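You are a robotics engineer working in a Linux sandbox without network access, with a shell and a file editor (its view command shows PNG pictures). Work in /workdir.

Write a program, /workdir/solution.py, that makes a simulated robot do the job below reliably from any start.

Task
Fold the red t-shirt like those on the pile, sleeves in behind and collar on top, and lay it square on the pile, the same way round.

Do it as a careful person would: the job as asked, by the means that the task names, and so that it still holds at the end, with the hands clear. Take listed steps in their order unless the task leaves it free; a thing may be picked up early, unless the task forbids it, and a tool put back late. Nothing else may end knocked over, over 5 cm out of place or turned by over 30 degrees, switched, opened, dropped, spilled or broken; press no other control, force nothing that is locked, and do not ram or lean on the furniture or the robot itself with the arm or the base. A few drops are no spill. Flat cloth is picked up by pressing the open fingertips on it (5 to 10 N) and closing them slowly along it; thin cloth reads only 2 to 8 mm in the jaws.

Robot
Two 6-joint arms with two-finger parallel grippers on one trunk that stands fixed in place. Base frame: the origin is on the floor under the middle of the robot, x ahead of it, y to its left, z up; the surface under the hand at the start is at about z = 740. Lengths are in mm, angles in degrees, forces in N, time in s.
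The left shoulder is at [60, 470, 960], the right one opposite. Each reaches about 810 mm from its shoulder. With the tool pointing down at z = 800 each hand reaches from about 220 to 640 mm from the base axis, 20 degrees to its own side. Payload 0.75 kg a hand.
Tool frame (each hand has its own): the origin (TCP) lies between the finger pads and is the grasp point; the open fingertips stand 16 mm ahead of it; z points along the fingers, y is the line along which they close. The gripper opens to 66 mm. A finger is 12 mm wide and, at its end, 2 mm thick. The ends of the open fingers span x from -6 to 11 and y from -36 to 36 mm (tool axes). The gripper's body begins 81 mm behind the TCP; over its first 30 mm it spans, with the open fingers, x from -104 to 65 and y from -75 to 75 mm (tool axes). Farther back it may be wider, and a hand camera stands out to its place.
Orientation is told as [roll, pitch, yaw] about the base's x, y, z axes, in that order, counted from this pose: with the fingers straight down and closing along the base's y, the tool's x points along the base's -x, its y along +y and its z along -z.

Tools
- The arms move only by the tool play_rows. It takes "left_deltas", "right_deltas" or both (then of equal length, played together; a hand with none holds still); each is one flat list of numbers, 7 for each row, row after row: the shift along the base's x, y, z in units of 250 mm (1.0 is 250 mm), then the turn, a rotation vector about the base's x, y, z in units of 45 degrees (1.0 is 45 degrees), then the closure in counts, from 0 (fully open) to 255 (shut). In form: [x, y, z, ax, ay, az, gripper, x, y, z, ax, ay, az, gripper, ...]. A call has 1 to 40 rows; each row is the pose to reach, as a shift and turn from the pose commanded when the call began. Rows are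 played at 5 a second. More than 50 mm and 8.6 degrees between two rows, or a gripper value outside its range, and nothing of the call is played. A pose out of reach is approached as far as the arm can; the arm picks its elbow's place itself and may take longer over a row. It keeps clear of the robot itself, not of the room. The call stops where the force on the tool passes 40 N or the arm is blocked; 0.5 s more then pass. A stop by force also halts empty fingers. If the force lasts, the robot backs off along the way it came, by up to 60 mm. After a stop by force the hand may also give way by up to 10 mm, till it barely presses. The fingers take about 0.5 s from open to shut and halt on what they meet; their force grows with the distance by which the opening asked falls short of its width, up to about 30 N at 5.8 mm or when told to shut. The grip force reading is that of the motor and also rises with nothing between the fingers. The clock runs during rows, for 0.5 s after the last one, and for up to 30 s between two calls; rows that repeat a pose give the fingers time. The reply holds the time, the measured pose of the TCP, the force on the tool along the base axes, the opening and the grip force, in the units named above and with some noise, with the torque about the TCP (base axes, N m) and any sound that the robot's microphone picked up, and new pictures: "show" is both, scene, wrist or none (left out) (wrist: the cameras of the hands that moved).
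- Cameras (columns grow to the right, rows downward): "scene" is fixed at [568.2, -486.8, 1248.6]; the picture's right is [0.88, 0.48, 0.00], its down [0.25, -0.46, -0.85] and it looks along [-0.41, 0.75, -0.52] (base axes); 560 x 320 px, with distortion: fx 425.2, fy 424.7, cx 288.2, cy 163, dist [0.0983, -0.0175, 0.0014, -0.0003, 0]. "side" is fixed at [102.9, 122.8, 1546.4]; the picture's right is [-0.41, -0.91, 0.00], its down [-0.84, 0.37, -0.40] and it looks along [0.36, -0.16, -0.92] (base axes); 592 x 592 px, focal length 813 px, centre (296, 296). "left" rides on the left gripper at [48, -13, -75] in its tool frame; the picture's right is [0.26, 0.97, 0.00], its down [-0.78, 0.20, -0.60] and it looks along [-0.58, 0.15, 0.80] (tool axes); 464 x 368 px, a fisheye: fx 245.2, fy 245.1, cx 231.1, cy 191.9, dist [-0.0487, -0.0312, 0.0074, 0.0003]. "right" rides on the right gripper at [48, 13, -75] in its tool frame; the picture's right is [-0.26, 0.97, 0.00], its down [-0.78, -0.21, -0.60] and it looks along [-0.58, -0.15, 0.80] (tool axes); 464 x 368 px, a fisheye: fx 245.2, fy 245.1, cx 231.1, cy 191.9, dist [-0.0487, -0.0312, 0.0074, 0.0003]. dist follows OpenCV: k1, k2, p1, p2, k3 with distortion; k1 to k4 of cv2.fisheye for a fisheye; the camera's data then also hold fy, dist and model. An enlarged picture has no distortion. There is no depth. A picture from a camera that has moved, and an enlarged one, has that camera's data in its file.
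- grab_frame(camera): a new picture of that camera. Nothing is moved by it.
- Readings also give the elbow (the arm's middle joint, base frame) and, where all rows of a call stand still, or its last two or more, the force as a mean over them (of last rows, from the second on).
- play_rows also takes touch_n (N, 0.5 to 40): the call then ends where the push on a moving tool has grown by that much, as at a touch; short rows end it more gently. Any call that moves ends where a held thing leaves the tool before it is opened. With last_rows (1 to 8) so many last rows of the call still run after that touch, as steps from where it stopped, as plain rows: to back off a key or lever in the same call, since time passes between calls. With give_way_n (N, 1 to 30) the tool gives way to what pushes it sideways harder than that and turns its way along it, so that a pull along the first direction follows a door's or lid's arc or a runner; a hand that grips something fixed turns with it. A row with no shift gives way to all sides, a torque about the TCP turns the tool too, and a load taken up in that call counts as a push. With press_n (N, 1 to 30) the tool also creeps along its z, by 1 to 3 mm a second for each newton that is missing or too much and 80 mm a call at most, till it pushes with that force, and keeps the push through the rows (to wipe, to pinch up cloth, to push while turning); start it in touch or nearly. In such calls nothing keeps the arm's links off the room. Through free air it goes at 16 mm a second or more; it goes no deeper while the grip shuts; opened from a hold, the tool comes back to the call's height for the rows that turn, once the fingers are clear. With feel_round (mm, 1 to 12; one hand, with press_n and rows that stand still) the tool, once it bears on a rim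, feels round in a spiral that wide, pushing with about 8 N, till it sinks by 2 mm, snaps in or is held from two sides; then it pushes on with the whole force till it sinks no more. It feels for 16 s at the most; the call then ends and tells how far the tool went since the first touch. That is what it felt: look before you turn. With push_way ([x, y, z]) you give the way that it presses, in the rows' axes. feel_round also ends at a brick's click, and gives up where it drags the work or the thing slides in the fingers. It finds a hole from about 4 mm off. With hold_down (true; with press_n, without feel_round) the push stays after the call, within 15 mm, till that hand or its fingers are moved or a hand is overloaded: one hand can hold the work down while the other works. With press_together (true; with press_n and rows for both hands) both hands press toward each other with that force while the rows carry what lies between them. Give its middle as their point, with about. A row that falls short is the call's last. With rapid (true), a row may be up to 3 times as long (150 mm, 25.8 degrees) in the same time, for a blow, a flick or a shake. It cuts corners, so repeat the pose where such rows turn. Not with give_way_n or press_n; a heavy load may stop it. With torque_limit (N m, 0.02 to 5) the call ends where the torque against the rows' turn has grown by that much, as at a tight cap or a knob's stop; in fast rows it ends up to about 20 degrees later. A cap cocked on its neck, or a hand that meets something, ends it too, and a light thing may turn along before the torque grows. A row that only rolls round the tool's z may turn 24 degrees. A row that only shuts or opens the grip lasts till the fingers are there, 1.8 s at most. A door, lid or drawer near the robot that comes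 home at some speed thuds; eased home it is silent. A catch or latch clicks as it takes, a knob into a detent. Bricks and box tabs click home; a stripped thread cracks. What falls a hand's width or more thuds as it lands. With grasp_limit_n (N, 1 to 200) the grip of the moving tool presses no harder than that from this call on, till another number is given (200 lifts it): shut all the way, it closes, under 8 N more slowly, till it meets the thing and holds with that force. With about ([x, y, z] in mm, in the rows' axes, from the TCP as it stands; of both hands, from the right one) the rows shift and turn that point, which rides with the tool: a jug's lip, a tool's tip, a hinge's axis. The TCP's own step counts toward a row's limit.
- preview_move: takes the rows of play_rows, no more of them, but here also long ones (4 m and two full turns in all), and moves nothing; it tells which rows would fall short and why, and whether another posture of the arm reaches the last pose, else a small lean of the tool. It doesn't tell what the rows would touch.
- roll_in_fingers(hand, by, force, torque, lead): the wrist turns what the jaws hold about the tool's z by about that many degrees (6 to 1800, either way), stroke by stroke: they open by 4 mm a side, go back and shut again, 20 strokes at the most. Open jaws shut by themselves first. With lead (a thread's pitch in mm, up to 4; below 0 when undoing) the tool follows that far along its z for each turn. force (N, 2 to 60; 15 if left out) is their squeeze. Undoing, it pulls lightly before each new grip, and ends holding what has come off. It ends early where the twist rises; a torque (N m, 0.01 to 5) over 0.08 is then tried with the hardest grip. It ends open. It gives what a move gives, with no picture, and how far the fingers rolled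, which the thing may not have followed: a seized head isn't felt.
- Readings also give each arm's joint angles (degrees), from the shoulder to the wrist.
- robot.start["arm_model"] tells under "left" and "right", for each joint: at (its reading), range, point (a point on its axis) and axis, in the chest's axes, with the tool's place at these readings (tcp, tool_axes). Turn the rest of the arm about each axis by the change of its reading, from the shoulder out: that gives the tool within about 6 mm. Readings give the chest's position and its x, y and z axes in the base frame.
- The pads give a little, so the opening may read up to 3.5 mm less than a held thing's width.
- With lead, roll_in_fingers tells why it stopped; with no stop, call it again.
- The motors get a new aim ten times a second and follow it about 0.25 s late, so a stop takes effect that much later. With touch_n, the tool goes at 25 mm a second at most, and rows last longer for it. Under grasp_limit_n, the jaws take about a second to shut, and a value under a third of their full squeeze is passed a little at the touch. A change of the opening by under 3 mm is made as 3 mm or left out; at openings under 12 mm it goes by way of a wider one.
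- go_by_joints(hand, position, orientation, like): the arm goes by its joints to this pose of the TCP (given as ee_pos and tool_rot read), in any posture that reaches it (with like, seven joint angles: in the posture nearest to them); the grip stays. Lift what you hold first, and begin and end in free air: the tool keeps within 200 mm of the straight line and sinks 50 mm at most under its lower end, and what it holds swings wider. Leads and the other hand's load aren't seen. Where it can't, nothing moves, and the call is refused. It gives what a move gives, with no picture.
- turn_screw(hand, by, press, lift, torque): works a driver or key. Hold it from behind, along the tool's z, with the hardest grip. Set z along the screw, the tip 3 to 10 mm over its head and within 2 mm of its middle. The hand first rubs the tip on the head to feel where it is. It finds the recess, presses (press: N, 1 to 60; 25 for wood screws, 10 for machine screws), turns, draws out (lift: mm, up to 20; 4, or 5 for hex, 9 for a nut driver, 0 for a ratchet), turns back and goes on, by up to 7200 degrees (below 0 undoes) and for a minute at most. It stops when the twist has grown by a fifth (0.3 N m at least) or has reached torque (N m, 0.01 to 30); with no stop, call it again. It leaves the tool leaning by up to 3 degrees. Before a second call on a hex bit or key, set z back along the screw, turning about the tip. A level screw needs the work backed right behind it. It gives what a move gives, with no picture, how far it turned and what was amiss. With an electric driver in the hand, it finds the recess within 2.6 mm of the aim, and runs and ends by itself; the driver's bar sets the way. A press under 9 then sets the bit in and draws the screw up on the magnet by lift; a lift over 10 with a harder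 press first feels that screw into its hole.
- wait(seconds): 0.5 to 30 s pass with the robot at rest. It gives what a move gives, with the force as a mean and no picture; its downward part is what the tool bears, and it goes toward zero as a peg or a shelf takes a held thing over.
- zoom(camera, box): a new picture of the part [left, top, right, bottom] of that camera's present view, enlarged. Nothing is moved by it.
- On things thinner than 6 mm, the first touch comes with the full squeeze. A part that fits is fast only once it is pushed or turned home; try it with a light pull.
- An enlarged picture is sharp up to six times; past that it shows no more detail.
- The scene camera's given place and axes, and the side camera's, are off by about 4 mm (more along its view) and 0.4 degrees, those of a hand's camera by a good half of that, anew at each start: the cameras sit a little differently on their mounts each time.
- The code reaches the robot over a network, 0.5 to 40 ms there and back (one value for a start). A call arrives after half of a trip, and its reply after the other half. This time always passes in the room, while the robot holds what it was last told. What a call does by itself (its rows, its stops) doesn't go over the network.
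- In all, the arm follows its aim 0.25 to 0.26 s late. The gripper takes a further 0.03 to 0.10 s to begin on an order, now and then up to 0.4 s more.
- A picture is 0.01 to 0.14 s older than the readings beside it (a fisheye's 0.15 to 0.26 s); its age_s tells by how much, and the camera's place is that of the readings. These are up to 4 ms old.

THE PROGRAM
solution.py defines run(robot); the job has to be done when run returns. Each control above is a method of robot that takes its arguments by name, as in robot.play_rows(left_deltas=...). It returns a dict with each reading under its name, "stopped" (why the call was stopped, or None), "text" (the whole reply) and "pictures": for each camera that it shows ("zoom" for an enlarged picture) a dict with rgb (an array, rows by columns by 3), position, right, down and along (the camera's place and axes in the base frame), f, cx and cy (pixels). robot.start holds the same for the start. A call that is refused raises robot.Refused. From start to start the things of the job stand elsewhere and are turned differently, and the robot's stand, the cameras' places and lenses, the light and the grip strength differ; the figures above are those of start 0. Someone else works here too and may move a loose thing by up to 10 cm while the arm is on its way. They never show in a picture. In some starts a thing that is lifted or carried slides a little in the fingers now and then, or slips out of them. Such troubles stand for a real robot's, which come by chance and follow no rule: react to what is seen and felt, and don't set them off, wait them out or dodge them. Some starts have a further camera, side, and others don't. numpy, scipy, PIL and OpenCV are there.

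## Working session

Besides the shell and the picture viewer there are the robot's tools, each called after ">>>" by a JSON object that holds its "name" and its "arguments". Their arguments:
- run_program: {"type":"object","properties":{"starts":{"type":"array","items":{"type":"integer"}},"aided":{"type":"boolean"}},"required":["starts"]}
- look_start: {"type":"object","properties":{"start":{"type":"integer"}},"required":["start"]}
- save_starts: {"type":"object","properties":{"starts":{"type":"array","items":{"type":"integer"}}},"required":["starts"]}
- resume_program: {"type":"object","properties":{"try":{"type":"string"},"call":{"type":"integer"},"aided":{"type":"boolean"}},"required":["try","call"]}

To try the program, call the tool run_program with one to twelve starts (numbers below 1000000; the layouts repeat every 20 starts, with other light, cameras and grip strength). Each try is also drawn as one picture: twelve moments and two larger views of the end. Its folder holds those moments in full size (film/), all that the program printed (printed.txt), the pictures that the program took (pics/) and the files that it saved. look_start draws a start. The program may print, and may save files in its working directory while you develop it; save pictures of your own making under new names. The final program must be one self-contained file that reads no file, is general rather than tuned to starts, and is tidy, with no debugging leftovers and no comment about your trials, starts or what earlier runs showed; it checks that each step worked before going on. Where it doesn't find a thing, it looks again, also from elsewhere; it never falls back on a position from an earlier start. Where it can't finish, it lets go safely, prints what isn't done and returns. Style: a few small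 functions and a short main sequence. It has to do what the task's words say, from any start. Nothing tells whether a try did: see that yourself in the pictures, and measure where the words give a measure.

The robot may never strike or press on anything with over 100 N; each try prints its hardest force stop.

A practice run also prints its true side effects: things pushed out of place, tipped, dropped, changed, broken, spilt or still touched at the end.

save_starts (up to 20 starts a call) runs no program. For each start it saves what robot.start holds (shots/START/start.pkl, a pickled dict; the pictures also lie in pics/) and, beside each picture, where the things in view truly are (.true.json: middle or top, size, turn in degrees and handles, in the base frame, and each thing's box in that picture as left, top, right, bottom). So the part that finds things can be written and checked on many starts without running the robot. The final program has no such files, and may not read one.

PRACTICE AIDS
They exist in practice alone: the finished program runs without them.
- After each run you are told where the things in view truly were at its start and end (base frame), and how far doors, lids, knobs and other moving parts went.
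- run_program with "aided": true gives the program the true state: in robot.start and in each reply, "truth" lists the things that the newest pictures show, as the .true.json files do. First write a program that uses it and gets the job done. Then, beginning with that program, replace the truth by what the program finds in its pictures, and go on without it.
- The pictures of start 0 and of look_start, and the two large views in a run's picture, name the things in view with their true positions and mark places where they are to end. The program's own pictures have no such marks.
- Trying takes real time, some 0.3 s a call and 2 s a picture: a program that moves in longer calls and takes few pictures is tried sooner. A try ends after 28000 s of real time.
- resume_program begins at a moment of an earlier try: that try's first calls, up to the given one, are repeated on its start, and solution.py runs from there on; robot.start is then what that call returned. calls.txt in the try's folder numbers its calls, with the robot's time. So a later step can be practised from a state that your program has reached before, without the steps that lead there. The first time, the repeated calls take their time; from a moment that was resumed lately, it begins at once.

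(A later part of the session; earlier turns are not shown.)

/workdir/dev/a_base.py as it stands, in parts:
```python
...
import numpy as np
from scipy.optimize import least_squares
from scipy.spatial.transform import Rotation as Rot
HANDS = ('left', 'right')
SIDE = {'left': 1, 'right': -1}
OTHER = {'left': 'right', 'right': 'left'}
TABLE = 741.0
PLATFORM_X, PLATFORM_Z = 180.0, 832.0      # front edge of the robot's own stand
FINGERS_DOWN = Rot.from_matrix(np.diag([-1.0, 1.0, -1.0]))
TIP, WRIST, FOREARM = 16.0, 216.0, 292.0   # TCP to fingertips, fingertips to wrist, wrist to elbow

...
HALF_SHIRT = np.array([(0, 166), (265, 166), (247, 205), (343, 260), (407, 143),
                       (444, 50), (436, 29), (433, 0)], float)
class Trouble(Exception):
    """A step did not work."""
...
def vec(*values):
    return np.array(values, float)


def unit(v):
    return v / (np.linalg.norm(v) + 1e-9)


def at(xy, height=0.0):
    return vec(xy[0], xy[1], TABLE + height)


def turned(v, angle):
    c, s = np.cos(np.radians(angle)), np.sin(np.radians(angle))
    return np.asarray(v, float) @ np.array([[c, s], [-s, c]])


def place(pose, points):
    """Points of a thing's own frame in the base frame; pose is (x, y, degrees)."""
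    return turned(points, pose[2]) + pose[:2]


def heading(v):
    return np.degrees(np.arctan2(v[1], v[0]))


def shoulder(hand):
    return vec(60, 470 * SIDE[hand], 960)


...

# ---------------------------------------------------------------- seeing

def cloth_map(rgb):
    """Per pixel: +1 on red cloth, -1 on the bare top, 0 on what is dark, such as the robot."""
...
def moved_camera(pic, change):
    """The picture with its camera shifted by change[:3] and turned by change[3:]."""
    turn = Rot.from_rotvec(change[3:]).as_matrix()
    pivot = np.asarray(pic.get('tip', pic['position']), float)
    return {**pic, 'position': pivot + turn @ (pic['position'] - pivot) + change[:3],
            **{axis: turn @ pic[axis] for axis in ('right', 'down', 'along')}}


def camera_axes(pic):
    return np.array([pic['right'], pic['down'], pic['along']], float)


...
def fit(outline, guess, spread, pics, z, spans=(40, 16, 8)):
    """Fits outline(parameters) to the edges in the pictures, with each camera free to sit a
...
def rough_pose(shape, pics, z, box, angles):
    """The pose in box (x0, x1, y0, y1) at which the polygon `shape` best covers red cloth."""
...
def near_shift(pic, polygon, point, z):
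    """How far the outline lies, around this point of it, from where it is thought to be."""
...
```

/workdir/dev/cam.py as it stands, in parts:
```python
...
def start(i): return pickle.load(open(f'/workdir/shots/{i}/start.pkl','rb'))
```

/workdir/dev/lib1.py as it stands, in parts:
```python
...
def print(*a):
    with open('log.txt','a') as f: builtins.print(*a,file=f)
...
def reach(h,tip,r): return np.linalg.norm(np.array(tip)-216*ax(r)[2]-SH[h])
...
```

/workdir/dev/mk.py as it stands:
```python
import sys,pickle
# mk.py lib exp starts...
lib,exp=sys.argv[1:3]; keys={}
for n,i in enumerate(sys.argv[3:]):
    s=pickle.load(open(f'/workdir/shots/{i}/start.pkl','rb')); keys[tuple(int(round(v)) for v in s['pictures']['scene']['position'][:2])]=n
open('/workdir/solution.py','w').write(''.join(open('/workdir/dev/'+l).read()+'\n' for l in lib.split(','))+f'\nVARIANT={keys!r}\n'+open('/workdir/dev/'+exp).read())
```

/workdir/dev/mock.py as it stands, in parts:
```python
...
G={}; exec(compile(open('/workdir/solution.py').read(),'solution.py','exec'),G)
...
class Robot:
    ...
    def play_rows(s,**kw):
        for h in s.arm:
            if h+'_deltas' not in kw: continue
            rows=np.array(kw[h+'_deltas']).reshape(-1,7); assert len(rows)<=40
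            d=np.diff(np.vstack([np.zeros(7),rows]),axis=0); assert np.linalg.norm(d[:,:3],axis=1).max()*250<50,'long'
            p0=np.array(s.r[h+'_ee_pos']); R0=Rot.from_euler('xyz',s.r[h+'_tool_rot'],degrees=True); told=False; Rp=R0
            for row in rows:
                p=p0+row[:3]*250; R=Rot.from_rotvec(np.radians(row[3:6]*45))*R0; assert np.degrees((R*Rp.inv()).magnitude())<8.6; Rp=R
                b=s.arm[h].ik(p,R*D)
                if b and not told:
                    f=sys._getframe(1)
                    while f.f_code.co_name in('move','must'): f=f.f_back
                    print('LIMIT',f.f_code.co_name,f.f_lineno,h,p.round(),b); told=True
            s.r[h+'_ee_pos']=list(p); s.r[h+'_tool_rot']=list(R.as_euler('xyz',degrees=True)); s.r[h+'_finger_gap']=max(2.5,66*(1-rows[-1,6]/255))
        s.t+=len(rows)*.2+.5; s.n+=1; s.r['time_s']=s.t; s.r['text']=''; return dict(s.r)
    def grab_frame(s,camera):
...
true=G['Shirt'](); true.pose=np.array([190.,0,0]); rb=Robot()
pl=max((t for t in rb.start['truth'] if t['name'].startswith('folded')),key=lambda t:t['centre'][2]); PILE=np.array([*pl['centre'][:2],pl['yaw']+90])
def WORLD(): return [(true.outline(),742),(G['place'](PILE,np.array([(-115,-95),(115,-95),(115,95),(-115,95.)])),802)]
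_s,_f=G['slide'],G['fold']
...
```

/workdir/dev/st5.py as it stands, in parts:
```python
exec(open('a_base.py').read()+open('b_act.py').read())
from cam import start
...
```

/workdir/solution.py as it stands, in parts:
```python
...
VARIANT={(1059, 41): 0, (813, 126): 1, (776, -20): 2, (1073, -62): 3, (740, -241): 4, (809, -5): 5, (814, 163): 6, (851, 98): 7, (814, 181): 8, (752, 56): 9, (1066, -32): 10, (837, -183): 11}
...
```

View /workdir/dev/m1.png

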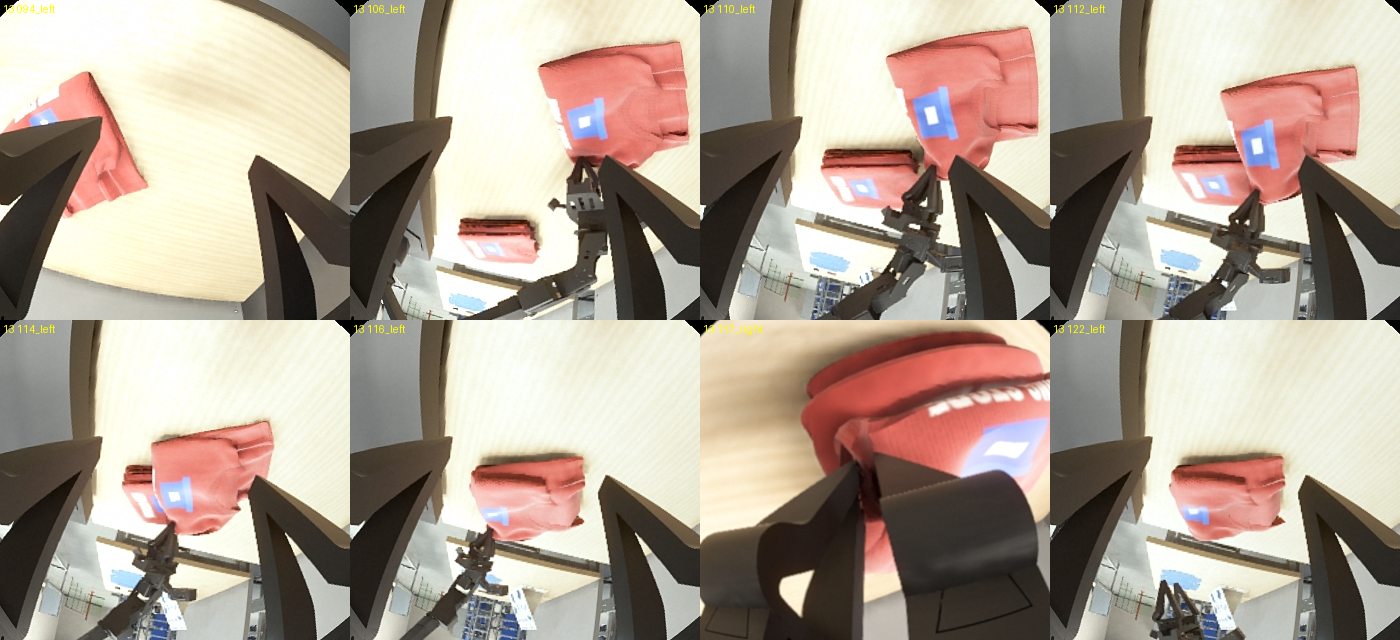

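```bash
cd /workdir/dev; cp a_base.py old_a11.py; cp b_act.py old_b11.py
python3 - <<'EOF'
s=open('a_base.py').read()
a=s.index('def shoulder(hand):'); b=s.index('# ---------------------------------------------------------------- seeing')
new='''def rectangle(size):
    return np.array([(-1, -1), (1, -1), (1, 1), (-1, 1)]) * size / 2


def wrapped(angle):
    return (angle + 180) % 360 - 180


# ---------------------------------------------------------------- arms

def shoulder(hand):
    return vec(60, 470 * SIDE[hand], 960)


def swing(hand, tip):
    """How the arm is swung about its upright axis to be at this place."""
    return Rot.from_euler('z', heading(tip - shoulder(hand)), degrees=True)


def fingers(rot):
    return (rot * FINGERS_DOWN).apply([0, 0, 1])


def leaning(lean):
    """The turn that tips the wrist along `lean`, by as many degrees as that is long."""
    return Rot.from_rotvec(np.radians(lean) @ np.array([[0, 1, 0], [-1, 0, 0]]))


def to(tip=(KEEP,) * 3, yaw=KEEP, lean=(KEEP,) * 2, gap=KEEP, rows=1):
    """A waypoint of a hand's fingertips, reached in `rows` rows or more."""
    return np.r_[tip, yaw, lean, gap, rows]


class Arms:
    """Both arms, driven by waypoints."""

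    def __init__(self, robot):
        self.robot = robot
        self.reading = robot.start
        self.fixed_cameras = [c for c in robot.start['pictures'] if c not in HANDS]
        self.skew = {h: Rot.identity() for h in HANDS}     # true turn of a tool against its reading
        self.aim, self.sent = {}, {}
        for hand in HANDS:
            self.start_afresh(hand, self.gap(hand))

    def start_afresh(self, hand, gap):
        yaw, pitch, roll = self.rot(hand).as_euler('zyx', degrees=True)
        self.aim[hand] = np.r_[self.tip(hand), yaw, pitch, -roll, gap]
        self.sent[hand] = self.tip(hand), self.rot(hand)

    def rot(self, hand):
        return Rot.from_euler('xyz', self.reading[hand + '_tool_rot'], degrees=True)

    def tip(self, hand):
        return vec(*self.reading[hand + '_ee_pos']) + TIP * fingers(self.rot(hand))

    def gap(self, hand):
        return self.reading[hand + '_finger_gap']

    def push(self, hand):
        return self.reading[hand + '_wrist_force'][2]

    def lag(self, hand):
        return self.tip(hand) - self.aim[hand][:3]

    def skew_at(self, hand, tip):
        return swing(hand, tip) * self.skew[hand] * swing(hand, tip).inv()

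    def reaching(self, hand, tip, lean, way):
        """`lean`, with as much added along `way` as the arm needs to get the fingertips to tip."""
        leans = lean + np.arange(0, 45, 0.25)[:, None] * way
        x, y, up = (tip - shoulder(hand) - WRIST * fingers(self.skew_at(hand, tip).inv() * leaning(leans))).T
        out = np.hypot(x, y)
        near = np.where(up > 60, np.hypot(out, up) < 582, np.hypot(out - 299, up - 60) < FOREARM) | (out < 400)
        return leans[np.argmax(near) if near.any() else -1]

    def posture(self, hand, aim):
        """Fingertips and turn of the tool for an aim, leaning clear of the stand and into reach."""
        tip, yaw, lean = aim[:3], aim[3], aim[4:6].copy()
        crowding = PLATFORM_X + 86 - tip[0] - max(tip[2] - TABLE - 25, 0)
        lean[0] = max(lean[0], 0.42 * crowding)
        lean = self.reaching(hand, tip, lean, unit((shoulder(hand) - tip)[:2]))
        return tip, self.skew_at(hand, tip).inv() * leaning(lean) * Rot.from_euler('z', yaw, degrees=True)

    def rows(self, paths):
        """For each hand, the aims of rows that are short enough and lead through its waypoints."""
        aims = {h: [self.aim[h]] for h in paths}
        for waypoints in zip(*paths.values()):
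            goals = {h: np.where(np.isnan(w[:7]), aims[h][-1], w[:7]) for h, w in zip(paths, waypoints)}
            count = int(np.ceil(max(w[7] for w in waypoints)))
            while True:
                steps = {h: np.linspace(aims[h][-1], goals[h], count + 1) for h in paths}
                poses = [[self.sent[h] if len(aims[h]) == 1 else self.posture(h, steps[h][0])]
                         + [self.posture(h, aim) for aim in steps[h][1:]] for h in paths]
                longest = max(max(np.linalg.norm(b[0] - a[0]) / 45, np.degrees((b[1] * a[1].inv()).magnitude()) / 8.3)
                              for row in poses for a, b in zip(row, row[1:]))
                if longest < 1 or count > 60:
                    break
                count = max(count + 1, int(count * longest))
            for h in paths:
                aims[h] += list(steps[h][1:])
        return {h: aims[h][1:] for h in paths}

    def deltas(self, hand, aims):
        tip0, rot0 = self.sent[hand]
        flat = []
        for aim in aims:
            tip, rot = self.posture(hand, aim)
            flat += ((tip - tip0 - TIP * (fingers(rot) - fingers(rot0))) / 250).tolist()
            flat += (np.degrees((rot * rot0.inv()).as_rotvec()) / 45).tolist()
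            flat.append(int(round(255 * (1 - np.clip(aim[6], 0, 66) / 66))))
        return flat

    def move(self, paths):
        """Plays the hands' waypoints together. False if the move was stopped or fell short."""
        rows = self.rows(paths)
        for first in range(0, len(next(iter(rows.values()))), 40):
            part = {h: rows[h][first:first + 40] for h in rows}
            self.reading = self.robot.play_rows(**{h + '_deltas': self.deltas(h, part[h]) for h in part})
            if self.reading['stopped'] or 'out of reach' in self.reading['text']:
                for h in part:
                    self.start_afresh(h, self.aim[h][6])
                return False
            for h in part:
                self.aim[h], self.sent[h] = part[h][-1], self.posture(h, part[h][-1])
        return True

    def picture(self, camera):
        pic = dict(self.robot.grab_frame(camera=camera)['pictures'][camera])
        if camera in HANDS:
            pic.update(hand=camera, tip=self.tip(camera))
            pic = moved_camera(pic, np.r_[0, 0, 0, self.skew_at(camera, pic['tip']).as_rotvec()])
        pic['map'] = cloth_map(pic['rgb'])
        return pic


'''
s=s[:a]+new+s[b:]
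s=s.replace("TIP, WRIST, FOREARM =","KEEP = np.nan\nUP = np.array([0.0, 0.0, 1.0])\nTIP, WRIST, FOREARM =")
open('a_base.py','w').write(s)
EOF
grep -n "crowding" a_base.py; ls ../runs/011_start13/pics | head -20; head -12 ../runs/011_start13/log.txt | cut -c1-200; python3 - <<'EOF'
import json
print(open('/workdir/shots/13/pics/000_right.true.json').read()[:1500])
EOF
```

```text
132:        crowding = PLATFORM_X + 86 - tip[0] - max(tip[2] - TABLE - 25, 0)
133:        lean[0] = max(lean[0], 0.42 * crowding)
000_left.json
000_left.png
000_right.json
000_right.png
000_scene.json
000_scene.png
000_side.json
000_side.png
002_left.json
002_left.png
003_right.json
003_right.png
004_scene.json
004_scene.png
005_side.json
005_side.png
007_right.json
007_right.png
011_left.json
011_left.png
{'cgap': 48, 'cbite': 36, 'corner': (1, 'right'), 'how': 'side', 'cin': 30, 'kgap': 34, 'kbite': 20}
  survey:344 t=1.4/1 l aim=[ 300.  200. 1010.] lag=[ 0.7 -4.5 -0.3] F=[2.6, -2.7, 0.9] gap=66.1
  survey:344 t=1.4/1 r aim=[ 300. -200. 1010.] lag=[-1.   2.7  0.5] F=[2.3, 3.4, 2.3] gap=66.1
survey [186.1  -2.    0.1] {} seen 0.97 [array([-0.5, -0.4,  4.5]), array([-1. , -1.7,  1.7])]
  look_at_pile:560 t=4.7/7 r aim=[ 456. -448. 1000.] lag=[-3.   3.9  1.9] F=[-5.9, 0.2, -1.7] gap=66.1
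  slide:376 t=11.1/38 l aim=[558.  285.4 851. ] lag=[ -7.4  -0.5 -13.1] F=[-0.2, 0.1, -1.7] gap=0.0
  slide:376 t=11.1/38 r aim=[299.6 133.4 851. ] lag=[ -0.4  -9.8 -23.4] F=[0.1, 0.7, -0.8] gap=0.0
  survey:344 t=13.8/42 l aim=[ 300.  200. 1010.] lag=[ 0.5 -0.2  2.6] F=[2.1, -2.7, 0.8] gap=65.9
  survey:344 t=13.8/42 r aim=[ 300. -200. 1010.] lag=[-0.5  2.  -1.4] F=[2.9, 3.2, 0.4] gap=66.1
survey [231.8 112.4  -1.1] {} seen 1.0 [array([-0.1, -0.5,  4.3]), array([-1.6, -1.8,  2.1])]
  pinch:396 t=16.9/51 r aim=[ 529.4 -124.5  778.3] lag=[-1.4 -0.2  2.7] F=[1.4, 0.8, 1.9] gap=38.0
  pinch:396 t=16.9/51 l aim=[254.6 -49.1 778.3] lag=[1.9 3.6 2.5] F=[1.5, -1.4, 0.5] gap=38.0
{"time_s": 0.0, "things": [{"name": "red t-shirt", "centre": [421.0, 0.0, 742.0], "corners": [[536.0, -253.0, 743.0], [536.0, 252.0, 743.0], [190.0, 166.0, 742.0], [189.0, -167.0, 742.0]], "top_z": 748.0, "own_corners": [[189.0, -167.0, 742.0], [190.0, 166.0, 742.0], [536.0, 252.0, 743.0], [536.0, -253.0, 743.0]], "lies_open": 1.0, "neck": [624.0, 0.0, 742.0], "box": [159, -45, 449, 220]}, {"name": "folded red t-shirt", "centre": [386.0, -448.0, 792.0], "size": [189.0, 229.0, 21.0], "yaw": -65.0, "tilt": 0, "foot_top_z": [782.0, 802.0], "box": [19, 82, 126, 212]}, {"name": "folded red t-shirt", "centre": [389.0, -445.0, 771.0], "size": [189.0, 229.0, 21.0], "yaw": -64.0, "tilt": 0, "foot_top_z": [758.0, 783.0], "box": [35, 76, 136, 177]}, {"name": "folded red t-shirt", "centre": [387.0, -453.0, 750.0], "size": [189.0, 229.0, 21.0], "yaw": -66.0, "tilt": 0, "foot_top_z": [738.0, 762.0], "box": [42, 73, 136, 169]}]}
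```

```bash
cd /workdir/dev
python3 - <<'EOF'
s=open('a_base.py').read()
s=s.replace("near = np.where(up > 60, np.hypot(out, up) < 582, np.hypot(out - 299, up - 60) < FOREARM) | (out < 400)",
"near = (out < 400) | (np.hypot(out, up) < 582) & ((up > 60) | (np.hypot(out - 299, up - 60) < FOREARM))")
open('a_base.py','w').write(s)
EOF
cat > b_act.py <<'EOF'


# ---------------------------------------------------------------- the things

def shoulder_line(across):
    return np.interp(across, HALF_SHIRT[5:2:-1, 1], HALF_SHIRT[5:2:-1, 0])


class Shirt:
    """The shirt's pose and, for each folded side, its half width at the hem and at the shoulder."""

    def __init__(self):
        self.pose = vec(200, 0, 0)
        self.sides = {}

    def shape(self, sides=None):
        halves = {h: HALF_SHIRT for h in HANDS}
        for h, (near, far) in (sides or self.sides).items():
            halves[h] = np.array([(0, near), (shoulder_line(far), far), *HALF_SHIRT[5:]])
        return np.r_[halves['right'] * (1, -1), halves['left'][-2::-1]]

    def outline(self):
        return place(self.pose, self.shape())

    def locate(self, pics):
        def sides(values):
            return dict(zip(self.sides, values[3:].reshape(-1, 2)))

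        z = TABLE + 1 + 1.5 * len(self.sides)
        pose = rough_pose(self.shape(), pics, z, (280, 620, -220, 220), self.pose[2] + np.arange(-40, 41, 5))
        values, views, seen = fit(lambda v: place(v, self.shape(sides(v))),
                                  np.concatenate([pose, *self.sides.values()]),
                                  np.r_[25, 25, 5, [20, 20] * len(self.sides)], pics, z)
        self.pose, self.sides = values[:3], sides(values)
        return views, seen


class Packet:
    """A folded shirt: the pose of its middle, heading for the collar, its size and its height."""

    def __init__(self, pose, z, leeway):
        self.pose, self.size, self.z, self.leeway = pose, FOLDED, z, leeway

    def outline(self):
        return place(self.pose, rectangle(self.size))

    def locate(self, pics):
        (x, y, angle), (far, turn) = self.pose, self.leeway
        pose = rough_pose(rectangle(self.size), pics, self.z, (x - far, x + far, y - far, y + far),
                          angle + np.arange(-turn, turn + 1, 5))
        values, views, seen = fit(lambda v: place(v, rectangle(v[3:])), np.r_[pose, self.size],
                                  vec(25, 25, 5, 15, 15), pics, self.z, (24, 12, 8))
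        self.pose, self.size = values[:3], values[3:]
        return views, seen


def survey(arms, thing):
    arms.move({h: [to((300, 200 * SIDE[h], 1010), 0, (0, 0), 66), to(rows=2)] for h in HANDS})
    pics = [arms.picture(c) for c in (*HANDS, *arms.fixed_cameras)]
    views, seen = thing.locate(pics)
    if isinstance(thing, Shirt):
        for pic, view in zip(pics[:2], views):
            frame = swing(pic['hand'], pic['tip'])
            change = Rot.from_matrix(camera_axes(view).T @ camera_axes(pic))
            arms.skew[pic['hand']] = frame.inv() * change * frame * arms.skew[pic['hand']]
    note('survey', thing.pose, getattr(thing, 'sides', None), getattr(thing, 'size', None), 'seen', round(seen, 2), [np.degrees(s.as_rotvec()) for s in arms.skew.values()])
    truth(arms, 'red')
    if seen < 0.3:
        raise Trouble('shirt not found')


def look_down(arms, xy):
    arms.move({'right': [to(at(xy + vec(70, 0), 260), 0, (22, 0), 66), to(rows=2)]})
    return arms.picture('right')


def find_pile(arms):
    pile = Packet(vec(400, -430, 0), PILE_TOP, (170, 45))
    for _ in range(2):
        views, seen = pile.locate([look_down(arms, pile.pose[:2])])
        note('pile', pile.pose, pile.size, round(seen, 2))
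    truth(arms, 'folded')
    return pile


# ---------------------------------------------------------------- handling cloth

def must(done, what):
    if not done:
        raise Trouble(what)


def bear_down(arms, hands, force):
    """Lowers those of the hands that don't yet press with this force."""
    for _ in range(2):
        light = [h for h in hands if arms.push(h) < force]
        if light:
            must(arms.move({h: [to(arms.aim[h][:3] - UP * min(force + 3 - arms.push(h), 8), rows=2)] for h in light}), 'press')


def slide(arms, thing, pose, spots, taut=2, depth=3):
    """Presses shut fingertips on the spots (hand: place on the thing, yaw) and slides it to pose."""
    middle = np.mean([spot for spot, _ in spots.values()], axis=0)
    start, end = place(thing.pose, middle), place(pose, middle)
    end = end + 9 * unit(end - start)
    turn = pose[2] - thing.pose[2]

    def waypoint(h, t, height, rows=1):
        spot, yaw = spots[h]
        spot = spot - middle + unit(spot - middle) * taut * min(1, 6 * t)
        return to(at(start + (end - start) * t + turned(spot, thing.pose[2] + turn * t), height), yaw + turn * t, (0, 0), 0, rows)

    steps = np.linspace(0, 1, int(max(np.linalg.norm(end - start) / 16, abs(turn) / P['spin'], 2)) + 1)
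    must(arms.move({h: [waypoint(h, 0, 110), waypoint(h, 0, 20, 3), waypoint(h, 0, -depth, 2), to()]
                    + [waypoint(h, t, -depth) for t in steps[1:]] + [to(), waypoint(h, 1, 110, 3)] for h in spots}), 'slide')
    thing.pose = pose


def pinch(arms, thing, grips, z=TABLE + 1, thickness=1):
    """grips: hand -> dict(edge, inward, yaw, lean, gap, bite, tilt, stay). Gives where each hand's cloth lay."""
    held = {}
    for attempt in range(3):
        todo = {h: g for h, g in grips.items() if h not in held}
        edge = {h: place(thing.pose, g['edge']) for h, g in todo.items()}
        inward = {h: turned(g['inward'], thing.pose[2]) for h, g in todo.items()}
        tilt = {h: g['tilt'] + (0, 3, -3)[attempt] for h, g in todo.items()}
        half = {h: min(g['gap'] + 6 * attempt, 66) / 2 for h, g in todo.items()}
        across = {h: half[h] * np.cos(np.radians(tilt[h])) for h in todo}
        rise = {h: half[h] * np.sin(np.radians(tilt[h])) for h in todo}
        bite = {h: g['bite'] + 4 * attempt for h, g in todo.items()}
        mid = {h: at(edge[h] + inward[h] * (bite[h] - across[h]), rise[h]) for h in todo}
        lean = {}
        for h, g in todo.items():
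            along = turned(inward[h], 90)
            along *= np.sign(along @ (shoulder(h) - mid[h])[:2])
            lean[h] = arms.reaching(h, mid[h] - UP * 12 - np.r_[along * 6, 0], g['lean'] - inward[h] * tilt[h], along)
            if np.linalg.norm(lean[h]) > 30:
                lean[h] = g['lean'] - inward[h] * tilt[h]
        must(arms.move({h: [to(mid[h] + UP * (60 if attempt else 110), g['yaw'] + thing.pose[2], lean[h], 2 * half[h]), to(mid[h] + UP * 36, rows=2), to(rows=2)] for h, g in todo.items()}), 'reach for pinch')
        for h in todo:
            shift = near_shift(arms.picture(h), thing.outline(), edge[h], z)
            note('shift', h, shift, 'lean', lean[h])
            if shift is not None:
                mid[h] += np.r_[shift, 0]
        aim = {h: mid[h] - arms.lag(h) * (1, 1, 0) for h in todo}
        must(arms.move({h: [to(aim[h] + UP * 32), to(aim[h] + UP * 16, rows=2)] for h in todo}), 'lower')
        must(arms.move({h: [to(mid[h] - arms.lag(h) * (1, 1, 0) - UP * P['depth'], rows=2)] for h in todo}), 'press')
        bear_down(arms, todo, 6)
        shut = {h: vec(*(inward[h] * across[h] * g['stay']), -0.8 * rise[h]) for h, g in todo.items()}
        arms.move({h: [to(arms.aim[h][:3] + shut[h], gap=0, rows=5), to()] for h in todo})
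        arms.move({h: [to(at(mid[h] + shut[h], 10), gap=0, rows=2)] for h in todo})
        for h, g in todo.items():
            note('pinch', h, attempt, arms.gap(h), {k: g[k] for k in ('gap', 'bite', 'tilt', 'stay')})
            if arms.gap(h) > (thickness if attempt < 2 else 1):
                held[h] = g['edge'] + g['inward'] * bite[h]
            elif arms.gap(h) > 1:
                out = at(mid[h] + shut[h] - np.r_[inward[h] * 25, 0], 20)
                arms.move({h: [to(gap=22), to(out, rows=3)]})
        if len(held) == len(grips):
            return held
    raise Trouble('pinch')


def mirrored(point, a, b):
    along = unit(b - a)
    return 2 * (a + along * ((point - a) @ along)) - point


def fold(arms, shirt, grips, crease, pose, z=TABLE + 1):
    """Pinches two edge points, draws the shirt to pose and lays them over across the crease."""
    held = pinch(arms, shirt, grips, z)
    pull, over, clear = {}, {}, {}
    for h, g in grips.items():
        a, b = place(pose, held[h]), place(pose, mirrored(held[h], *crease))
        way = unit(b - a)
        radius = np.linalg.norm(b - a) / 2
        wide = g.get('wide', 0) * turned((0, SIDE[h]), pose[2])
        a, b = a + wide, b + way * g['beyond'] + wide
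        yaw0 = g['yaw'] + pose[2]
        twist = 2 * wrapped(heading(way) - heading(turned(g['inward'], pose[2]))) * g.get('twist', 1)
        rows = max(np.linalg.norm(at(a) - arms.aim[h][:3]) / 20, 2)
        pull[h] = [to(at(a, g['carry']), yaw0, g['lean'], 0, rows)]
        over[h] = []
        for t in np.linspace(0, 1, g.get('n', 14) + 1)[1:]:
            tip = at(a + (b - a) * t, radius * g['arc'] * (1 - abs(2 * t - 1) ** g.get('pow', 1.5)) + g['carry'] * (1 - t) + g['land'] * t)
            over[h].append(to(tip, yaw0 + twist * t, g['lean'] + way * g['follow'] * t))
        outward = -turned(g['inward'], pose[2]); outward = outward - 2 * way * (outward @ way)
        out = b + outward * g['sweep']
        clear[h] = [to(gap=22), to(at(out, g['land'] + 10), rows=3), to(at(out if g['follow'] or 'n' in g else b, 120), lean=g['lean'], rows=3)]
    must(arms.move(pull), 'pull')
    must(min(arms.gap(h) for h in grips) > 1, 'lost in pull')
    must(arms.move(over), 'over')
    note('landed', [arms.gap(h) for h in grips])
    must(arms.move(clear), 'clear')
    shirt.pose = pose


def fold_side(arms, shirt, hand, width, grip_pose, work_pose):
    s, other = SIDE[hand], OTHER[hand]
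    if hand == 'right':
        spots = {'left': (vec(325, 170), 0), 'right': (vec(70, 20), 0)}
    else:
        spots = {'right': (vec(300, 22 - shirt.sides['right'][1]), 0), 'left': (vec(70, -8), 0)}
    slide(arms, shirt, grip_pose, spots)
    survey(arms, shirt)
    cuff = HALF_SHIRT[2:4] * (1, s)
    along = unit(cuff[1] - cuff[0])
    common = dict(lean=vec(0, 0), gap=P['gap'], bite=P['bite'], tilt=P['tilt'], stay=P['stay'], carry=10)
    grips = {hand: dict(common, edge=cuff[0] + P['s'] * (cuff[1] - cuff[0]), inward=turned(along, -90 * s), yaw=heading(along),
                        arc=P['arc1'], land=14, follow=0, beyond=P['b1'], sweep=25),
             other: dict(common, edge=vec(26, s * HALF_SHIRT[0, 1]), inward=vec(0, -s), yaw=0,
                         arc=P['arc2'], land=8, follow=P['follow'], beyond=P['b2'], sweep=20)}
    fold(arms, shirt, grips, (vec(0, s * width[0]), vec(425, s * width[1])), work_pose)
    shirt.sides[hand] = vec(*width)
    survey(arms, shirt)


def fold_collar(arms, shirt):
    grips = {}
    for h in HANDS:
        s, across = SIDE[h], shirt.sides[h][1] - P['kin']
        grips[h] = dict(edge=vec(shoulder_line(across), s * across), inward=turned((-1, 0), s * P['ka']), yaw=s * (90 + P['ka']),
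                        lean=vec(0, P['klean'] * s), gap=P['kgap'], bite=P['kbite'], tilt=P['ktilt'], stay=0, carry=10,
                        arc=P['karc'], pow=P['kpow'], land=P['kland'], follow=0, beyond=P['kb'], sweep=P['ksweep'], n=22, wide=P['kwide'], twist=P['ktwist'])
    pose = vec(P['kx'], shirt.pose[1], 0)
    fold(arms, shirt, grips, (vec(216, 0), vec(216, 1)), pose, TABLE + 3)
    packet = Packet(vec(*place(pose, (108, 0)), 180), TABLE + 6, (70, 25))
    survey(arms, packet)
    return packet


def turn_round(arms, packet, pose):
    """Turns the packet clockwise to pose, pressing on opposite corners."""
    stages = int(np.ceil((packet.pose[2] - pose[2]) / 128))
    for left in range(stages, 0, -1):
        goal = vec(*pose[:2], packet.pose[2] + (pose[2] - packet.pose[2]) / left)
        halfway = (packet.pose[2] + goal[2]) / 2
        corner = min(rectangle(packet.size - 2 * vec(*P['inset'])), key=lambda c: abs(wrapped(heading(c) + halfway - 85)))
        yaw = wrapped(heading(corner) + packet.pose[2] - 90)
        note('spin', packet.pose, goal, corner, yaw)
        slide(arms, packet, goal - (0, 0, P['extra']), {'left': (corner, yaw), 'right': (-corner, yaw)}, P['ttaut'], P['tdepth'])
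        survey(arms, packet)


def trail(start, end, lever, count=36):
    """The way of a held point `lever` of a packet that trails behind it from pose start to pose end."""
    ahead = unit(lever)
    wheel = -ahead * (3700 / np.linalg.norm(lever) + P['wheel'])
    a, b = place(start, wheel), place(end, wheel)
    turn = np.radians(end[2] - start[2])
    bend = np.linalg.norm(b - a) / np.cos(turn / 4) ** 2
    curve = CubicHermiteSpline((0, 1), (a, b), (turned(ahead, start[2]) * bend, turned(ahead, end[2]) * bend))
    t = np.linspace(0, 1, count + 1)
    angles = np.degrees(np.unwrap(np.radians([heading(v) for v in curve(t, 1)])))
    angles += start[2] - angles[0]
    return np.array([place(vec(*p, angle), lever - wheel) for p, angle in zip(curve(t), angles)]), angles


def tow_grip(packet):
    length, width = packet.size
    if P['gu'] == 'corner':
        edge, inward = -packet.size / 2, unit(vec(1, 1))
    else:
        edge, inward = vec(P['gu'] * length / 229, -width / 2), vec(0, 1)
    return dict(edge=edge, inward=inward, yaw=heading(inward) - 90, lean=vec(0, 0), gap=P['cgap'], bite=P['cbite'], tilt=P['ctilt'], stay=P['cstay'])


def tow_start(packet, pile):
    grip = tow_grip(packet)
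    lever = grip['edge'] + grip['inward'] * grip['bite']
    wheel = -unit(lever) * (3700 / np.linalg.norm(lever) + P['wheel'])
    pose = vec(*P['from'], 60)
    for _ in range(4):
        pose[2] = 2 * (heading(place(pile.pose, wheel) - place(pose, wheel)) - heading(lever)) - pile.pose[2]
    pose[2] = np.clip(pose[2], P['least'], 150)
    return pose


def tow(arms, packet, pile):
    h = 'right'
    grip = tow_grip(packet)
    lever = pinch(arms, packet, {h: grip}, packet.z, 4)[h]
    arms.move({'left': [to((330, 120, 1020), -90, (0, 15), 66)]})
    snap(arms, 'left', h)
    start = packet.pose + np.r_[arms.aim[h][:2] + P['cstay'] * 0 - place(packet.pose, lever), 0] * 0
    path, angles = trail(start, pile.pose, lever)
    strain = [wrapped(heading(d) - a - heading(lever)) for d, a in zip(np.diff(path, axis=0), angles)]
    note('tow', start, pile.pose, lever, np.array(strain[::5]), path[::6].T)
    gone = np.r_[0, np.cumsum(np.linalg.norm(np.diff(path, axis=0), axis=1))]
    off = np.max(abs(turned(path - pile.pose[:2], -pile.pose[2])) - FOLDED / 2, axis=1)
    low = pile.z - TABLE + P['cland']
    entry = gone[np.argmax(off < 15)]
    rest = gone[-1] - entry
    heights = np.interp(gone, (0, max(entry - 130, 1), max(entry - 10, 2), entry + rest * P['cpeak'], gone[-1]), (12, 16, P['ch0'], P['ch'], low))
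    points = [to(at(q, z), grip['yaw'] + a, turned(unit(lever), a) * P['clean'] * min(1, g / 150), 0, P['crows']) for q, a, z, g in zip(path, angles, heights, gone)]
    first = np.argmax(gone > entry - 60)
    cuts = [1, first, *np.linspace(first, len(points), 4)[1:].astype(int)]
    for k, (i, j) in enumerate(zip(cuts, cuts[1:])):
        paths = {h: points[i:j]}
        if k == 0:
            paths['left'] = [to()] * (j - i - 1) + [to((330, -20, 1020), -90, (0, 25))]
        must(arms.move(paths), 'tow')
        snap(arms, 'left')
        truth(arms, 'both')
    snap(arms, h)
    way = np.r_[-turned(grip['inward'], pile.pose[2]), 0]
    tip = points[-1][:3]
    must(arms.move({h: [to(gap=30), to(tip + way * 34 + UP * 4, rows=4), to(tip + way * 40 + UP * 110, lean=(0, 0), rows=3)]}), 'release')
    look_down(arms, pile.pose[:2])
    snap(arms, 'left')
    truth(arms, 'both')
EOF
sed -i 's/^from scipy.optimize import least_squares/from scipy.interpolate import CubicHermiteSpline\nfrom scipy.optimize import least_squares/; s/^TABLE = 741.0/TABLE, PILE_TOP = 741.0, 800.0\nFOLDED = np.array([229.0, 189.0])/' a_base.py
cat > c_dev.py <<'EOF'

import time, builtins, traceback
np.set_printoptions(precision=1, suppress=True, linewidth=220)
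def note(*a):
    with open('log.txt','a') as f: builtins.print(*a,file=f)
def snap(arms,*cams):
    for c in cams:
        if c in HANDS or c in arms.fixed_cameras: arms.picture(c)
T0=time.time(); TR={}
def truth(arms,which):
    if which!='folded' and 'red' in TR: t=TR['red']; note('TRUE red',{k:t[k] for k in t if k not in('name','box')})
    if which!='red' and 'top' in TR: t=TR['top']; note('TRUE top',t['centre'],t['yaw']+90,t['tilt'])
_picture=Arms.picture
def picture(s,camera):
    g=s.robot.grab_frame
    class R:
        def grab_frame(_,camera):
            r=g(camera=camera)
            for t in r.get('truth') or []:
                if t['name'].startswith('red'): TR['red']=t
                if t['name'].startswith('folded') and t['centre'][2]>783: TR['top']=t
            return r
    real=s.robot; s.robot=R()
    try: return _picture(s,camera)
    finally: s.robot=real
Arms.picture=picture
_move=Arms.move
def move(s,paths):
    import sys
    ok=_move(s,paths); l=s.reading; fr=sys._getframe(1)
    for h in paths: note(f"  {fr.f_code.co_name}:{fr.f_lineno} t={l['time_s']:.1f}/{time.time()-T0:.0f} {h[0]} aim={s.aim[h][:6]} lag={s.lag(h)} F={l[h+'_wrist_force']} gap={s.gap(h)}")
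    if not ok: note('   >>',[x for x in l['text'].split('\n') if not x.startswith(('left_','right_','time_s','chest'))])
    return ok
Arms.move=move
def variant(robot): return VARIANT.get(tuple(int(round(v)) for v in robot.start['pictures']['scene']['position'][:2]),0)
P={}
EOF
cat > e9.py <<'EOF'
BASE=dict(depth=7,gap=38,bite=24,tilt=4,stay=0,s=0.55,arc1=0.65,arc2=0.8,b1=-6,b2=-4,follow=15,spin=4,
  kin=16,ka=22,klean=10,kgap=42,kbite=28,ktilt=4,karc=0.85,kpow=1.3,kland=20,kb=0,ksweep=22,kwide=2,ktwist=1,kx=235,
  inset=(25,22),extra=3,ttaut=3,tdepth=0,wheel=15,least=52,
  gu=-60,cgap=48,cbite=35,ctilt=12,cstay=0.3,ch0=90,ch=115,cpeak=0.5,cland=14,clean=0,crows=1)
BASE['from']=(430,-20)
CORNER=dict(gu='corner',cgap=58,cbite=44)
VAR=[dict(),
 dict(CORNER,ka=40,kin=4,kgap=48,kbite=34,ktwist=0.8),
 dict(gu=-35,least=0,ka=0,clean=25),
 dict(gu=-80,ch=140,kgap=50,kbite=36,ttaut=6),
 dict(ch=140,clean=25,karc=0.7,kpow=1.5,inset=(40,35)),
 dict(CORNER,ch=140,clean=25,karc=0.95,kpow=1.15,spin=6),
 dict(ch=85,ch0=82,kgap=36,kbite=22,inset=(15,15)),
 dict(gu=-35,least=0,ch=130,kland=30,ksweep=30),
 dict(CORNER,ka=10,kin=24,ttaut=0),
 dict(gu=-80,clean=25,ka=35,kin=8,kwide=6),
 dict(ch=160,cpeak=0.6,ka=0,kin=10,kland=12),
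 dict(gu=-10,least=-20,cgap=40,cbite=28,kb=-10)]
def run(robot):
    P.update(BASE); P.update(VAR[variant(robot)]); note(VAR[variant(robot)])
    arms,shirt=Arms(robot),Shirt()
    try:
        survey(arms,shirt)
        fold_side(arms,shirt,'right',(89,91),vec(228,106,0),vec(205,0,0))
        r=shirt.sides['right']; w=np.clip(182-r[:2],84,100)
        fold_side(arms,shirt,'left',w,vec(230,-106,0),vec(205,0,0))
        packet=fold_collar(arms,shirt)
        pile=find_pile(arms)
        turn_round(arms,packet,tow_start(packet,pile))
        tow(arms,packet,pile)
    except Trouble as e: note('ABORT',e); print('ABORT',e)
    except Exception: note(traceback.format_exc()); print('CRASH')
EOF
python3 - <<'EOF'
s=open('mock.py').read()
a=s.index("def WORLD()")
s=s[:a]+'''W={'t':true}
def WORLD(): return [(W['t'].outline(),742),(G['place'](PILE,np.array([(-115,-95),(115,-95),(115,95),(-115,95.)])),802)]
_s,_f=G['slide'],G['fold']
def slide(arms,shirt,pose,*a,**k): r=_s(arms,shirt,pose,*a,**k); W['t'].pose=pose.copy(); return r
def fold(arms,shirt,grips,crease,pose,*z):
    r=_f(arms,shirt,grips,crease,pose,*z); true.pose=pose.copy(); a,b=crease
    if abs(a[0]-b[0])>100: true.sides['left' if a[1]>0 else 'right']=np.array([abs(a[1]),abs(b[1])])
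    else: W['t']=G['Packet'](np.r_[G['place'](pose,(108,0)),pose[2]+180],747,(0,0))
    return r
G['slide'],G['fold']=slide,fold
G['run'](rb); print(st,'time',round(rb.t),'calls',rb.n,'pile',PILE)
if len(sys.argv)>2:
    for h in rb.arm: print(h,rb.arm[h].ext.round().T)
'''
s=s.replace("max(2.5,66*","max(5.5,66*").replace("s.r[h+'_finger_gap']=max","s.r[h+'_wrist_force']=[0,0,7]; s.r[h+'_finger_gap']=max")
open('mock.py','w').write(s)
EOF
cd /workdir; python3 dev/mk.py a_base.py,b_act.py,c_dev.py e9.py 19 59 119 139 39 1 11 13 17 29 24 14; cd dev; time python3 mock.py 19; grep -v "^  " /tmp/mock/log.txt | cut -c1-200
```

```text
19 time 111 calls 94 pile [ 374. -435.  -18.]
{}
survey [189.9   0.3  -0. ] {} None seen 1.0 [array([-0. ,  0.2, -0. ]), array([ 0.2,  0.3, -0. ])]
TRUE red {'centre': [421.0, 0.0, 742.0], 'corners': [[536.0, -253.0, 743.0], [536.0, 252.0, 743.0], [190.0, 166.0, 742.0], [189.0, -167.0, 742.0]], 'top_z': 748.0, 'own_corners': [[189.0, -167.0, 742.
survey [228.  105.   -0.1] {} None seen 1.0 [array([-0. ,  0.2, -0.1]), array([ 0. ,  0.4, -0.1])]
TRUE red {'centre': [421.0, 0.0, 742.0], 'corners': [[536.0, -253.0, 743.0], [536.0, 252.0, 743.0], [190.0, 166.0, 742.0], [189.0, -167.0, 742.0]], 'top_z': 748.0, 'own_corners': [[189.0, -167.0, 742.
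shift right [0.2 1. ] lean [-2.  -3.5]
shift left [-0.   0.9] lean [-0. -4.]
pinch right 0 5.5 {'gap': 38, 'bite': 24, 'tilt': 4, 'stay': 0}
pinch left 0 5.5 {'gap': 38, 'bite': 24, 'tilt': 4, 'stay': 0}
landed [5.5, 5.5]
survey [204.6   0.6  -0. ] {'right': array([90.2, 92.5])} None seen 1.0 [array([-0.1,  0.2, -0.1]), array([ 0.1,  0.2, -0. ])]
TRUE red {'centre': [421.0, 0.0, 742.0], 'corners': [[536.0, -253.0, 743.0], [536.0, 252.0, 743.0], [190.0, 166.0, 742.0], [189.0, -167.0, 742.0]], 'top_z': 748.0, 'own_corners': [[189.0, -167.0, 742.
survey [ 228.1 -105.     0.1] {'right': array([90. , 92.4])} None seen 1.0 [array([-0.1,  0.4, -0.1]), array([0.2, 0.2, 0.1])]
TRUE red {'centre': [421.0, 0.0, 742.0], 'corners': [[536.0, -253.0, 743.0], [536.0, 252.0, 743.0], [190.0, 166.0, 742.0], [189.0, -167.0, 742.0]], 'top_z': 748.0, 'own_corners': [[189.0, -167.0, 742.
shift left [ 1.9 -1.2] lean [-2.   3.5]
shift right [ 1.8 -0.9] lean [-0.  4.]
pinch left 0 5.5 {'gap': 38, 'bite': 24, 'tilt': 4, 'stay': 0}
pinch right 0 5.5 {'gap': 38, 'bite': 24, 'tilt': 4, 'stay': 0}
landed [5.5, 5.5]
survey [205.2   0.7  -0. ] {'right': array([90.2, 92. ]), 'left': array([91.7, 90.2])} None seen 1.0 [array([0.1, 0. , 0. ]), array([-0. , -0.1, -0.1])]
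TRUE red {'centre': [421.0, 0.0, 742.0], 'corners': [[536.0, -253.0, 743.0], [536.0, 252.0, 743.0], [190.0, 166.0, 742.0], [189.0, -167.0, 742.0]], 'top_z': 748.0, 'own_corners': [[189.0, -167.0, 742.
shift left [ 0.1 -0.8] lean [ 3.7 11.5]
shift right [0.2 0.2] lean [  3.7 -11.5]
pinch left 0 5.5 {'gap': 42, 'bite': 28, 'tilt': 4, 'stay': 0}
pinch right 0 5.5 {'gap': 42, 'bite': 28, 'tilt': 4, 'stay': 0}
landed [5.5, 5.5]
survey [346.4   0.7 180. ] None [229.9 190.2] seen 1.0 [array([0.1, 0. , 0. ]), array([-0. , -0.1, -0.1])]
TRUE red {'centre': [421.0, 0.0, 742.0], 'corners': [[536.0, -253.0, 743.0], [536.0, 252.0, 743.0], [190.0, 166.0, 742.0], [189.0, -167.0, 742.0]], 'top_z': 748.0, 'own_corners': [[189.0, -167.0, 742.
pile [ 374.7 -434.8  -18.2] [228.9 192.8] 0.77
pile [ 373.9 -436.3  -18.1] [232.9 192.7] 1.0
TRUE top [374.0, -435.0, 792.0] -18.0 0
spin [346.4   0.7 180. ] [430.  -20.  123.4] [ 90.  -73.1] 50.95007039021334
survey [432.1 -19.4 120.3] None [230.8 191.3] seen 1.0 [array([0.1, 0. , 0. ]), array([-0. , -0.1, -0.1])]
TRUE red {'centre': [421.0, 0.0, 742.0], 'corners': [[536.0, -253.0, 743.0], [536.0, 252.0, 743.0], [190.0, 166.0, 742.0], [189.0, -167.0, 742.0]], 'top_z': 748.0, 'own_corners': [[189.0, -167.0, 742.
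shift right [-4.8 -1.6] lean [10.4  6.1]
pinch right 0 5.5 {'gap': 48, 'bite': 35, 'tilt': 12, 'stay': 0.3}
tow [432.1 -19.4 120.3] [ 373.9 -436.3  -18.1] [-60.5 -60.6] [-32.8 -35.6 -35.1 -34.1 -34.7 -36.5 -37.2 -33.4] [[ 515.   572.1  584.   558.9  499.3  408.4  297.6]
 [ -41.  -135.5 -238.3 -334.9 -414.9 -464.5 -475.2]]
TRUE red {'centre': [421.0, 0.0, 742.0], 'corners': [[536.0, -253.0, 743.0], [536.0, 252.0, 743.0], [190.0, 166.0, 742.0], [189.0, -167.0, 742.0]], 'top_z': 748.0, 'own_corners': [[189.0, -167.0, 742.
TRUE top [374.0, -435.0, 792.0] -18.0 0
TRUE red {'centre': [421.0, 0.0, 742.0], 'corners': [[536.0, -253.0, 743.0], [536.0, 252.0, 743.0], [190.0, 166.0, 742.0], [189.0, -167.0, 742.0]], 'top_z': 748.0, 'own_corners': [[189.0, -167.0, 742.
TRUE top [374.0, -435.0, 792.0] -18.0 0
TRUE red {'centre': [421.0, 0.0, 742.0], 'corners': [[536.0, -253.0, 743.0], [536.0, 252.0, 743.0], [190.0, 166.0, 742.0], [189.0, -167.0, 742.0]], 'top_z': 748.0, 'own_corners': [[189.0, -167.0, 742.
TRUE top [374.0, -435.0, 792.0] -18.0 0
TRUE red {'centre': [421.0, 0.0, 742.0], 'corners': [[536.0, -253.0, 743.0], [536.0, 252.0, 743.0], [190.0, 166.0, 742.0], [189.0, -167.0, 742.0]], 'top_z': 748.0, 'own_corners': [[189.0, -167.0, 742.
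TRUE top [374.0, -435.0, 792.0] -18.0 0
TRUE red {'centre': [421.0, 0.0, 742.0], 'corners': [[536.0, -253.0, 743.0], [536.0, 252.0, 743.0], [190.0, 166.0, 742.0], [189.0, -167.0, 742.0]], 'top_z': 748.0, 'own_corners': [[189.0, -167.0, 742.
TRUE top [374.0, -435.0, 792.0] -18.0 0
real	0m7.987s
user	0m12.272s
sys	0m0.567s
```

```bash
cd /workdir/dev; for s in 59 119 139 39 1 11 13 17 29 24 14; do python3 mock.py $s; grep -E "^(spin|tow|ABORT|Trace)" /tmp/mock/log.txt | cut -c1-170; done
```

```text
59 time 111 calls 94 pile [ 374. -435.  -18.]
spin [344.3   1.  180. ] [430.  -20.  134.5] [ 89.6 -73. ] 50.83328998449721
tow [428.6 -19.6 131.6] [ 373.7 -435.   -17.9] [-83.6 -63.8] [-34.7 -38.3 -37.6 -36.4 -37.4 -40.3 -41.1 -35.6] [[ 531.8  595.   604.9  573.   502.   396.6  274.6]
119 time 113 calls 95 pile [ 374. -435.  -18.]
spin [344.4  -0.5 180. ] [430.  -20.   94.7] [ 89.5 -72.9] 50.848204662392476
tow [429.2 -19.4  91.7] [ 373.9 -436.5  -18. ] [-35.  -59.7] [-28.6 -29.4 -29.3 -29.6 -30.5 -31.8 -32.3 -30.5] [[ 490.   529.2  539.5  522.5  478.9  410.4  322.1]
139 time 111 calls 94 pile [ 374. -435.  -18.]
spin [347.   -0.9 179.9] [430. -20. 137.] [ 90.  -73.3] 50.72624465815443
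tow [432.9 -20.3 134. ] [ 374.1 -435.5  -18.1] [-80.7 -60.6] [-34.5 -38.9 -38.1 -36.4 -37.  -39.6 -40.4 -35. ] [[ 532.6  598.8  609.3  577.4  506.5  401.1  278.6]
39 time 111 calls 94 pile [ 374. -435.  -18.]
spin [345.   -2.4 179.9] [430.  -20.  123.2] [ 74.7 -60. ] 51.12558419546224
tow [429.  -20.1 120.2] [ 373.3 -436.3  -18.1] [-60.1 -60. ] [-32.5 -35.  -34.5 -33.8 -34.8 -37.  -37.6 -33.6] [[ 511.1  568.6  582.   558.3  499.4  408.3  297.4]
1 time 110 calls 94 pile [ 376. -444.    5.]
spin [344.3   0.1 180. ] [430.  -20.  106.7] [ 89.6 -72.9] 50.85008633963682
tow [428.8 -19.7 103.6] [ 376.2 -443.6    5. ] [-83.7 -63.7] [-28.6 -29.  -29.2 -29.7 -30.8 -32.1 -32.6 -31.3] [[ 510.5  535.3  534.3  508.7  459.   387.3  298.4]
11 time 115 calls 95 pile [ 404. -440.   27.]
spin [345.4   0.5 180. ] [430.  -20.   65.7] [ 99.7 -80. ] 51.2665490735138
tow [429.6 -19.9  62.8] [ 401.7 -441.7   27.2] [-60.2 -60. ] [-10.1 -10.6 -11.2 -11.9 -12.6 -13.3 -13.9 -14.4] [[ 455.5  462.2  461.6  452.9  435.9  410.1  375.5]
13 time 121 calls 100 pile [ 386. -448.   25.]
spin [344.9   0.2 180. ] [430.  -20.  101.5] [ 89.7 -72.9] 50.90383678033527
spin [428.8 -19.8  98.5] [430.  -20.   23.1] [89.8 72.8] 47.52759158127708
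tow [428.7 -19.6  20. ] [ 384.8 -447.8   25.1] [-35.1 -60. ] [ 3.8  3.2  2.6  2.   1.4  0.8  0.2 -0.4] [[ 416.3  408.8  402.3  396.5  390.9  385.   378.5]
17 time 112 calls 94 pile [ 462. -462.  -17.]
spin [345.1   1.1 180. ] [430. -20. 150.] [ 89.7 -73. ] 50.84708065790238
tow [429.9 -19.3 147.1] [ 460.9 -461.8  -16.9] [-83.8 -63.9] [-32.2 -36.1 -35.  -34.  -36.6 -41.8 -42.7 -33.6] [[ 535.   638.5  683.2  677.   616.2  502.1  362.1]
29 time 114 calls 95 pile [ 342. -442.   16.]
spin [344.3   0.6 180. ] [430.  -20.   81.6] [ 89.5 -72.9] 50.84819581783236
tow [429.3 -20.2  78.7] [ 341.  -442.2   15.9] [-80.2 -59.9] [-19.1 -19.4 -19.9 -20.7 -21.5 -22.4 -22.9 -23. ] [[ 472.3  475.3  464.3  438.9  399.3  346.   280.3]
24 time 111 calls 94 pile [ 390. -422.  -27.]
spin [347.3  -0.5 180.1] [430.  -20.  138.9] [ 90.1 -73.3] 50.9505739268173
tow [432.8 -20.1 135.9] [ 389.6 -423.3  -27.1] [-60.4 -60.6] [-33.9 -39.7 -38.7 -36.2 -36.8 -40.  -41.1 -34.2] [[ 518.4  601.1  624.1  601.9  537.1  432.6  308.2]
14 time 114 calls 95 pile [ 442. -400.  -24.]
spin [345.3  -0.7 180. ] [430.  -20.   77.2] [ 89.7 -73. ] 50.82556188720852
tow [428.6 -20.4  74.3] [ 441.  -399.9  -24.1] [-10.  -66.9] [-29.1 -29.5 -29.7 -30.2 -31.1 -32.3 -32.8 -31.5] [[ 490.3  530.7  549.2  545.9  520.   472.   404.5]
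```

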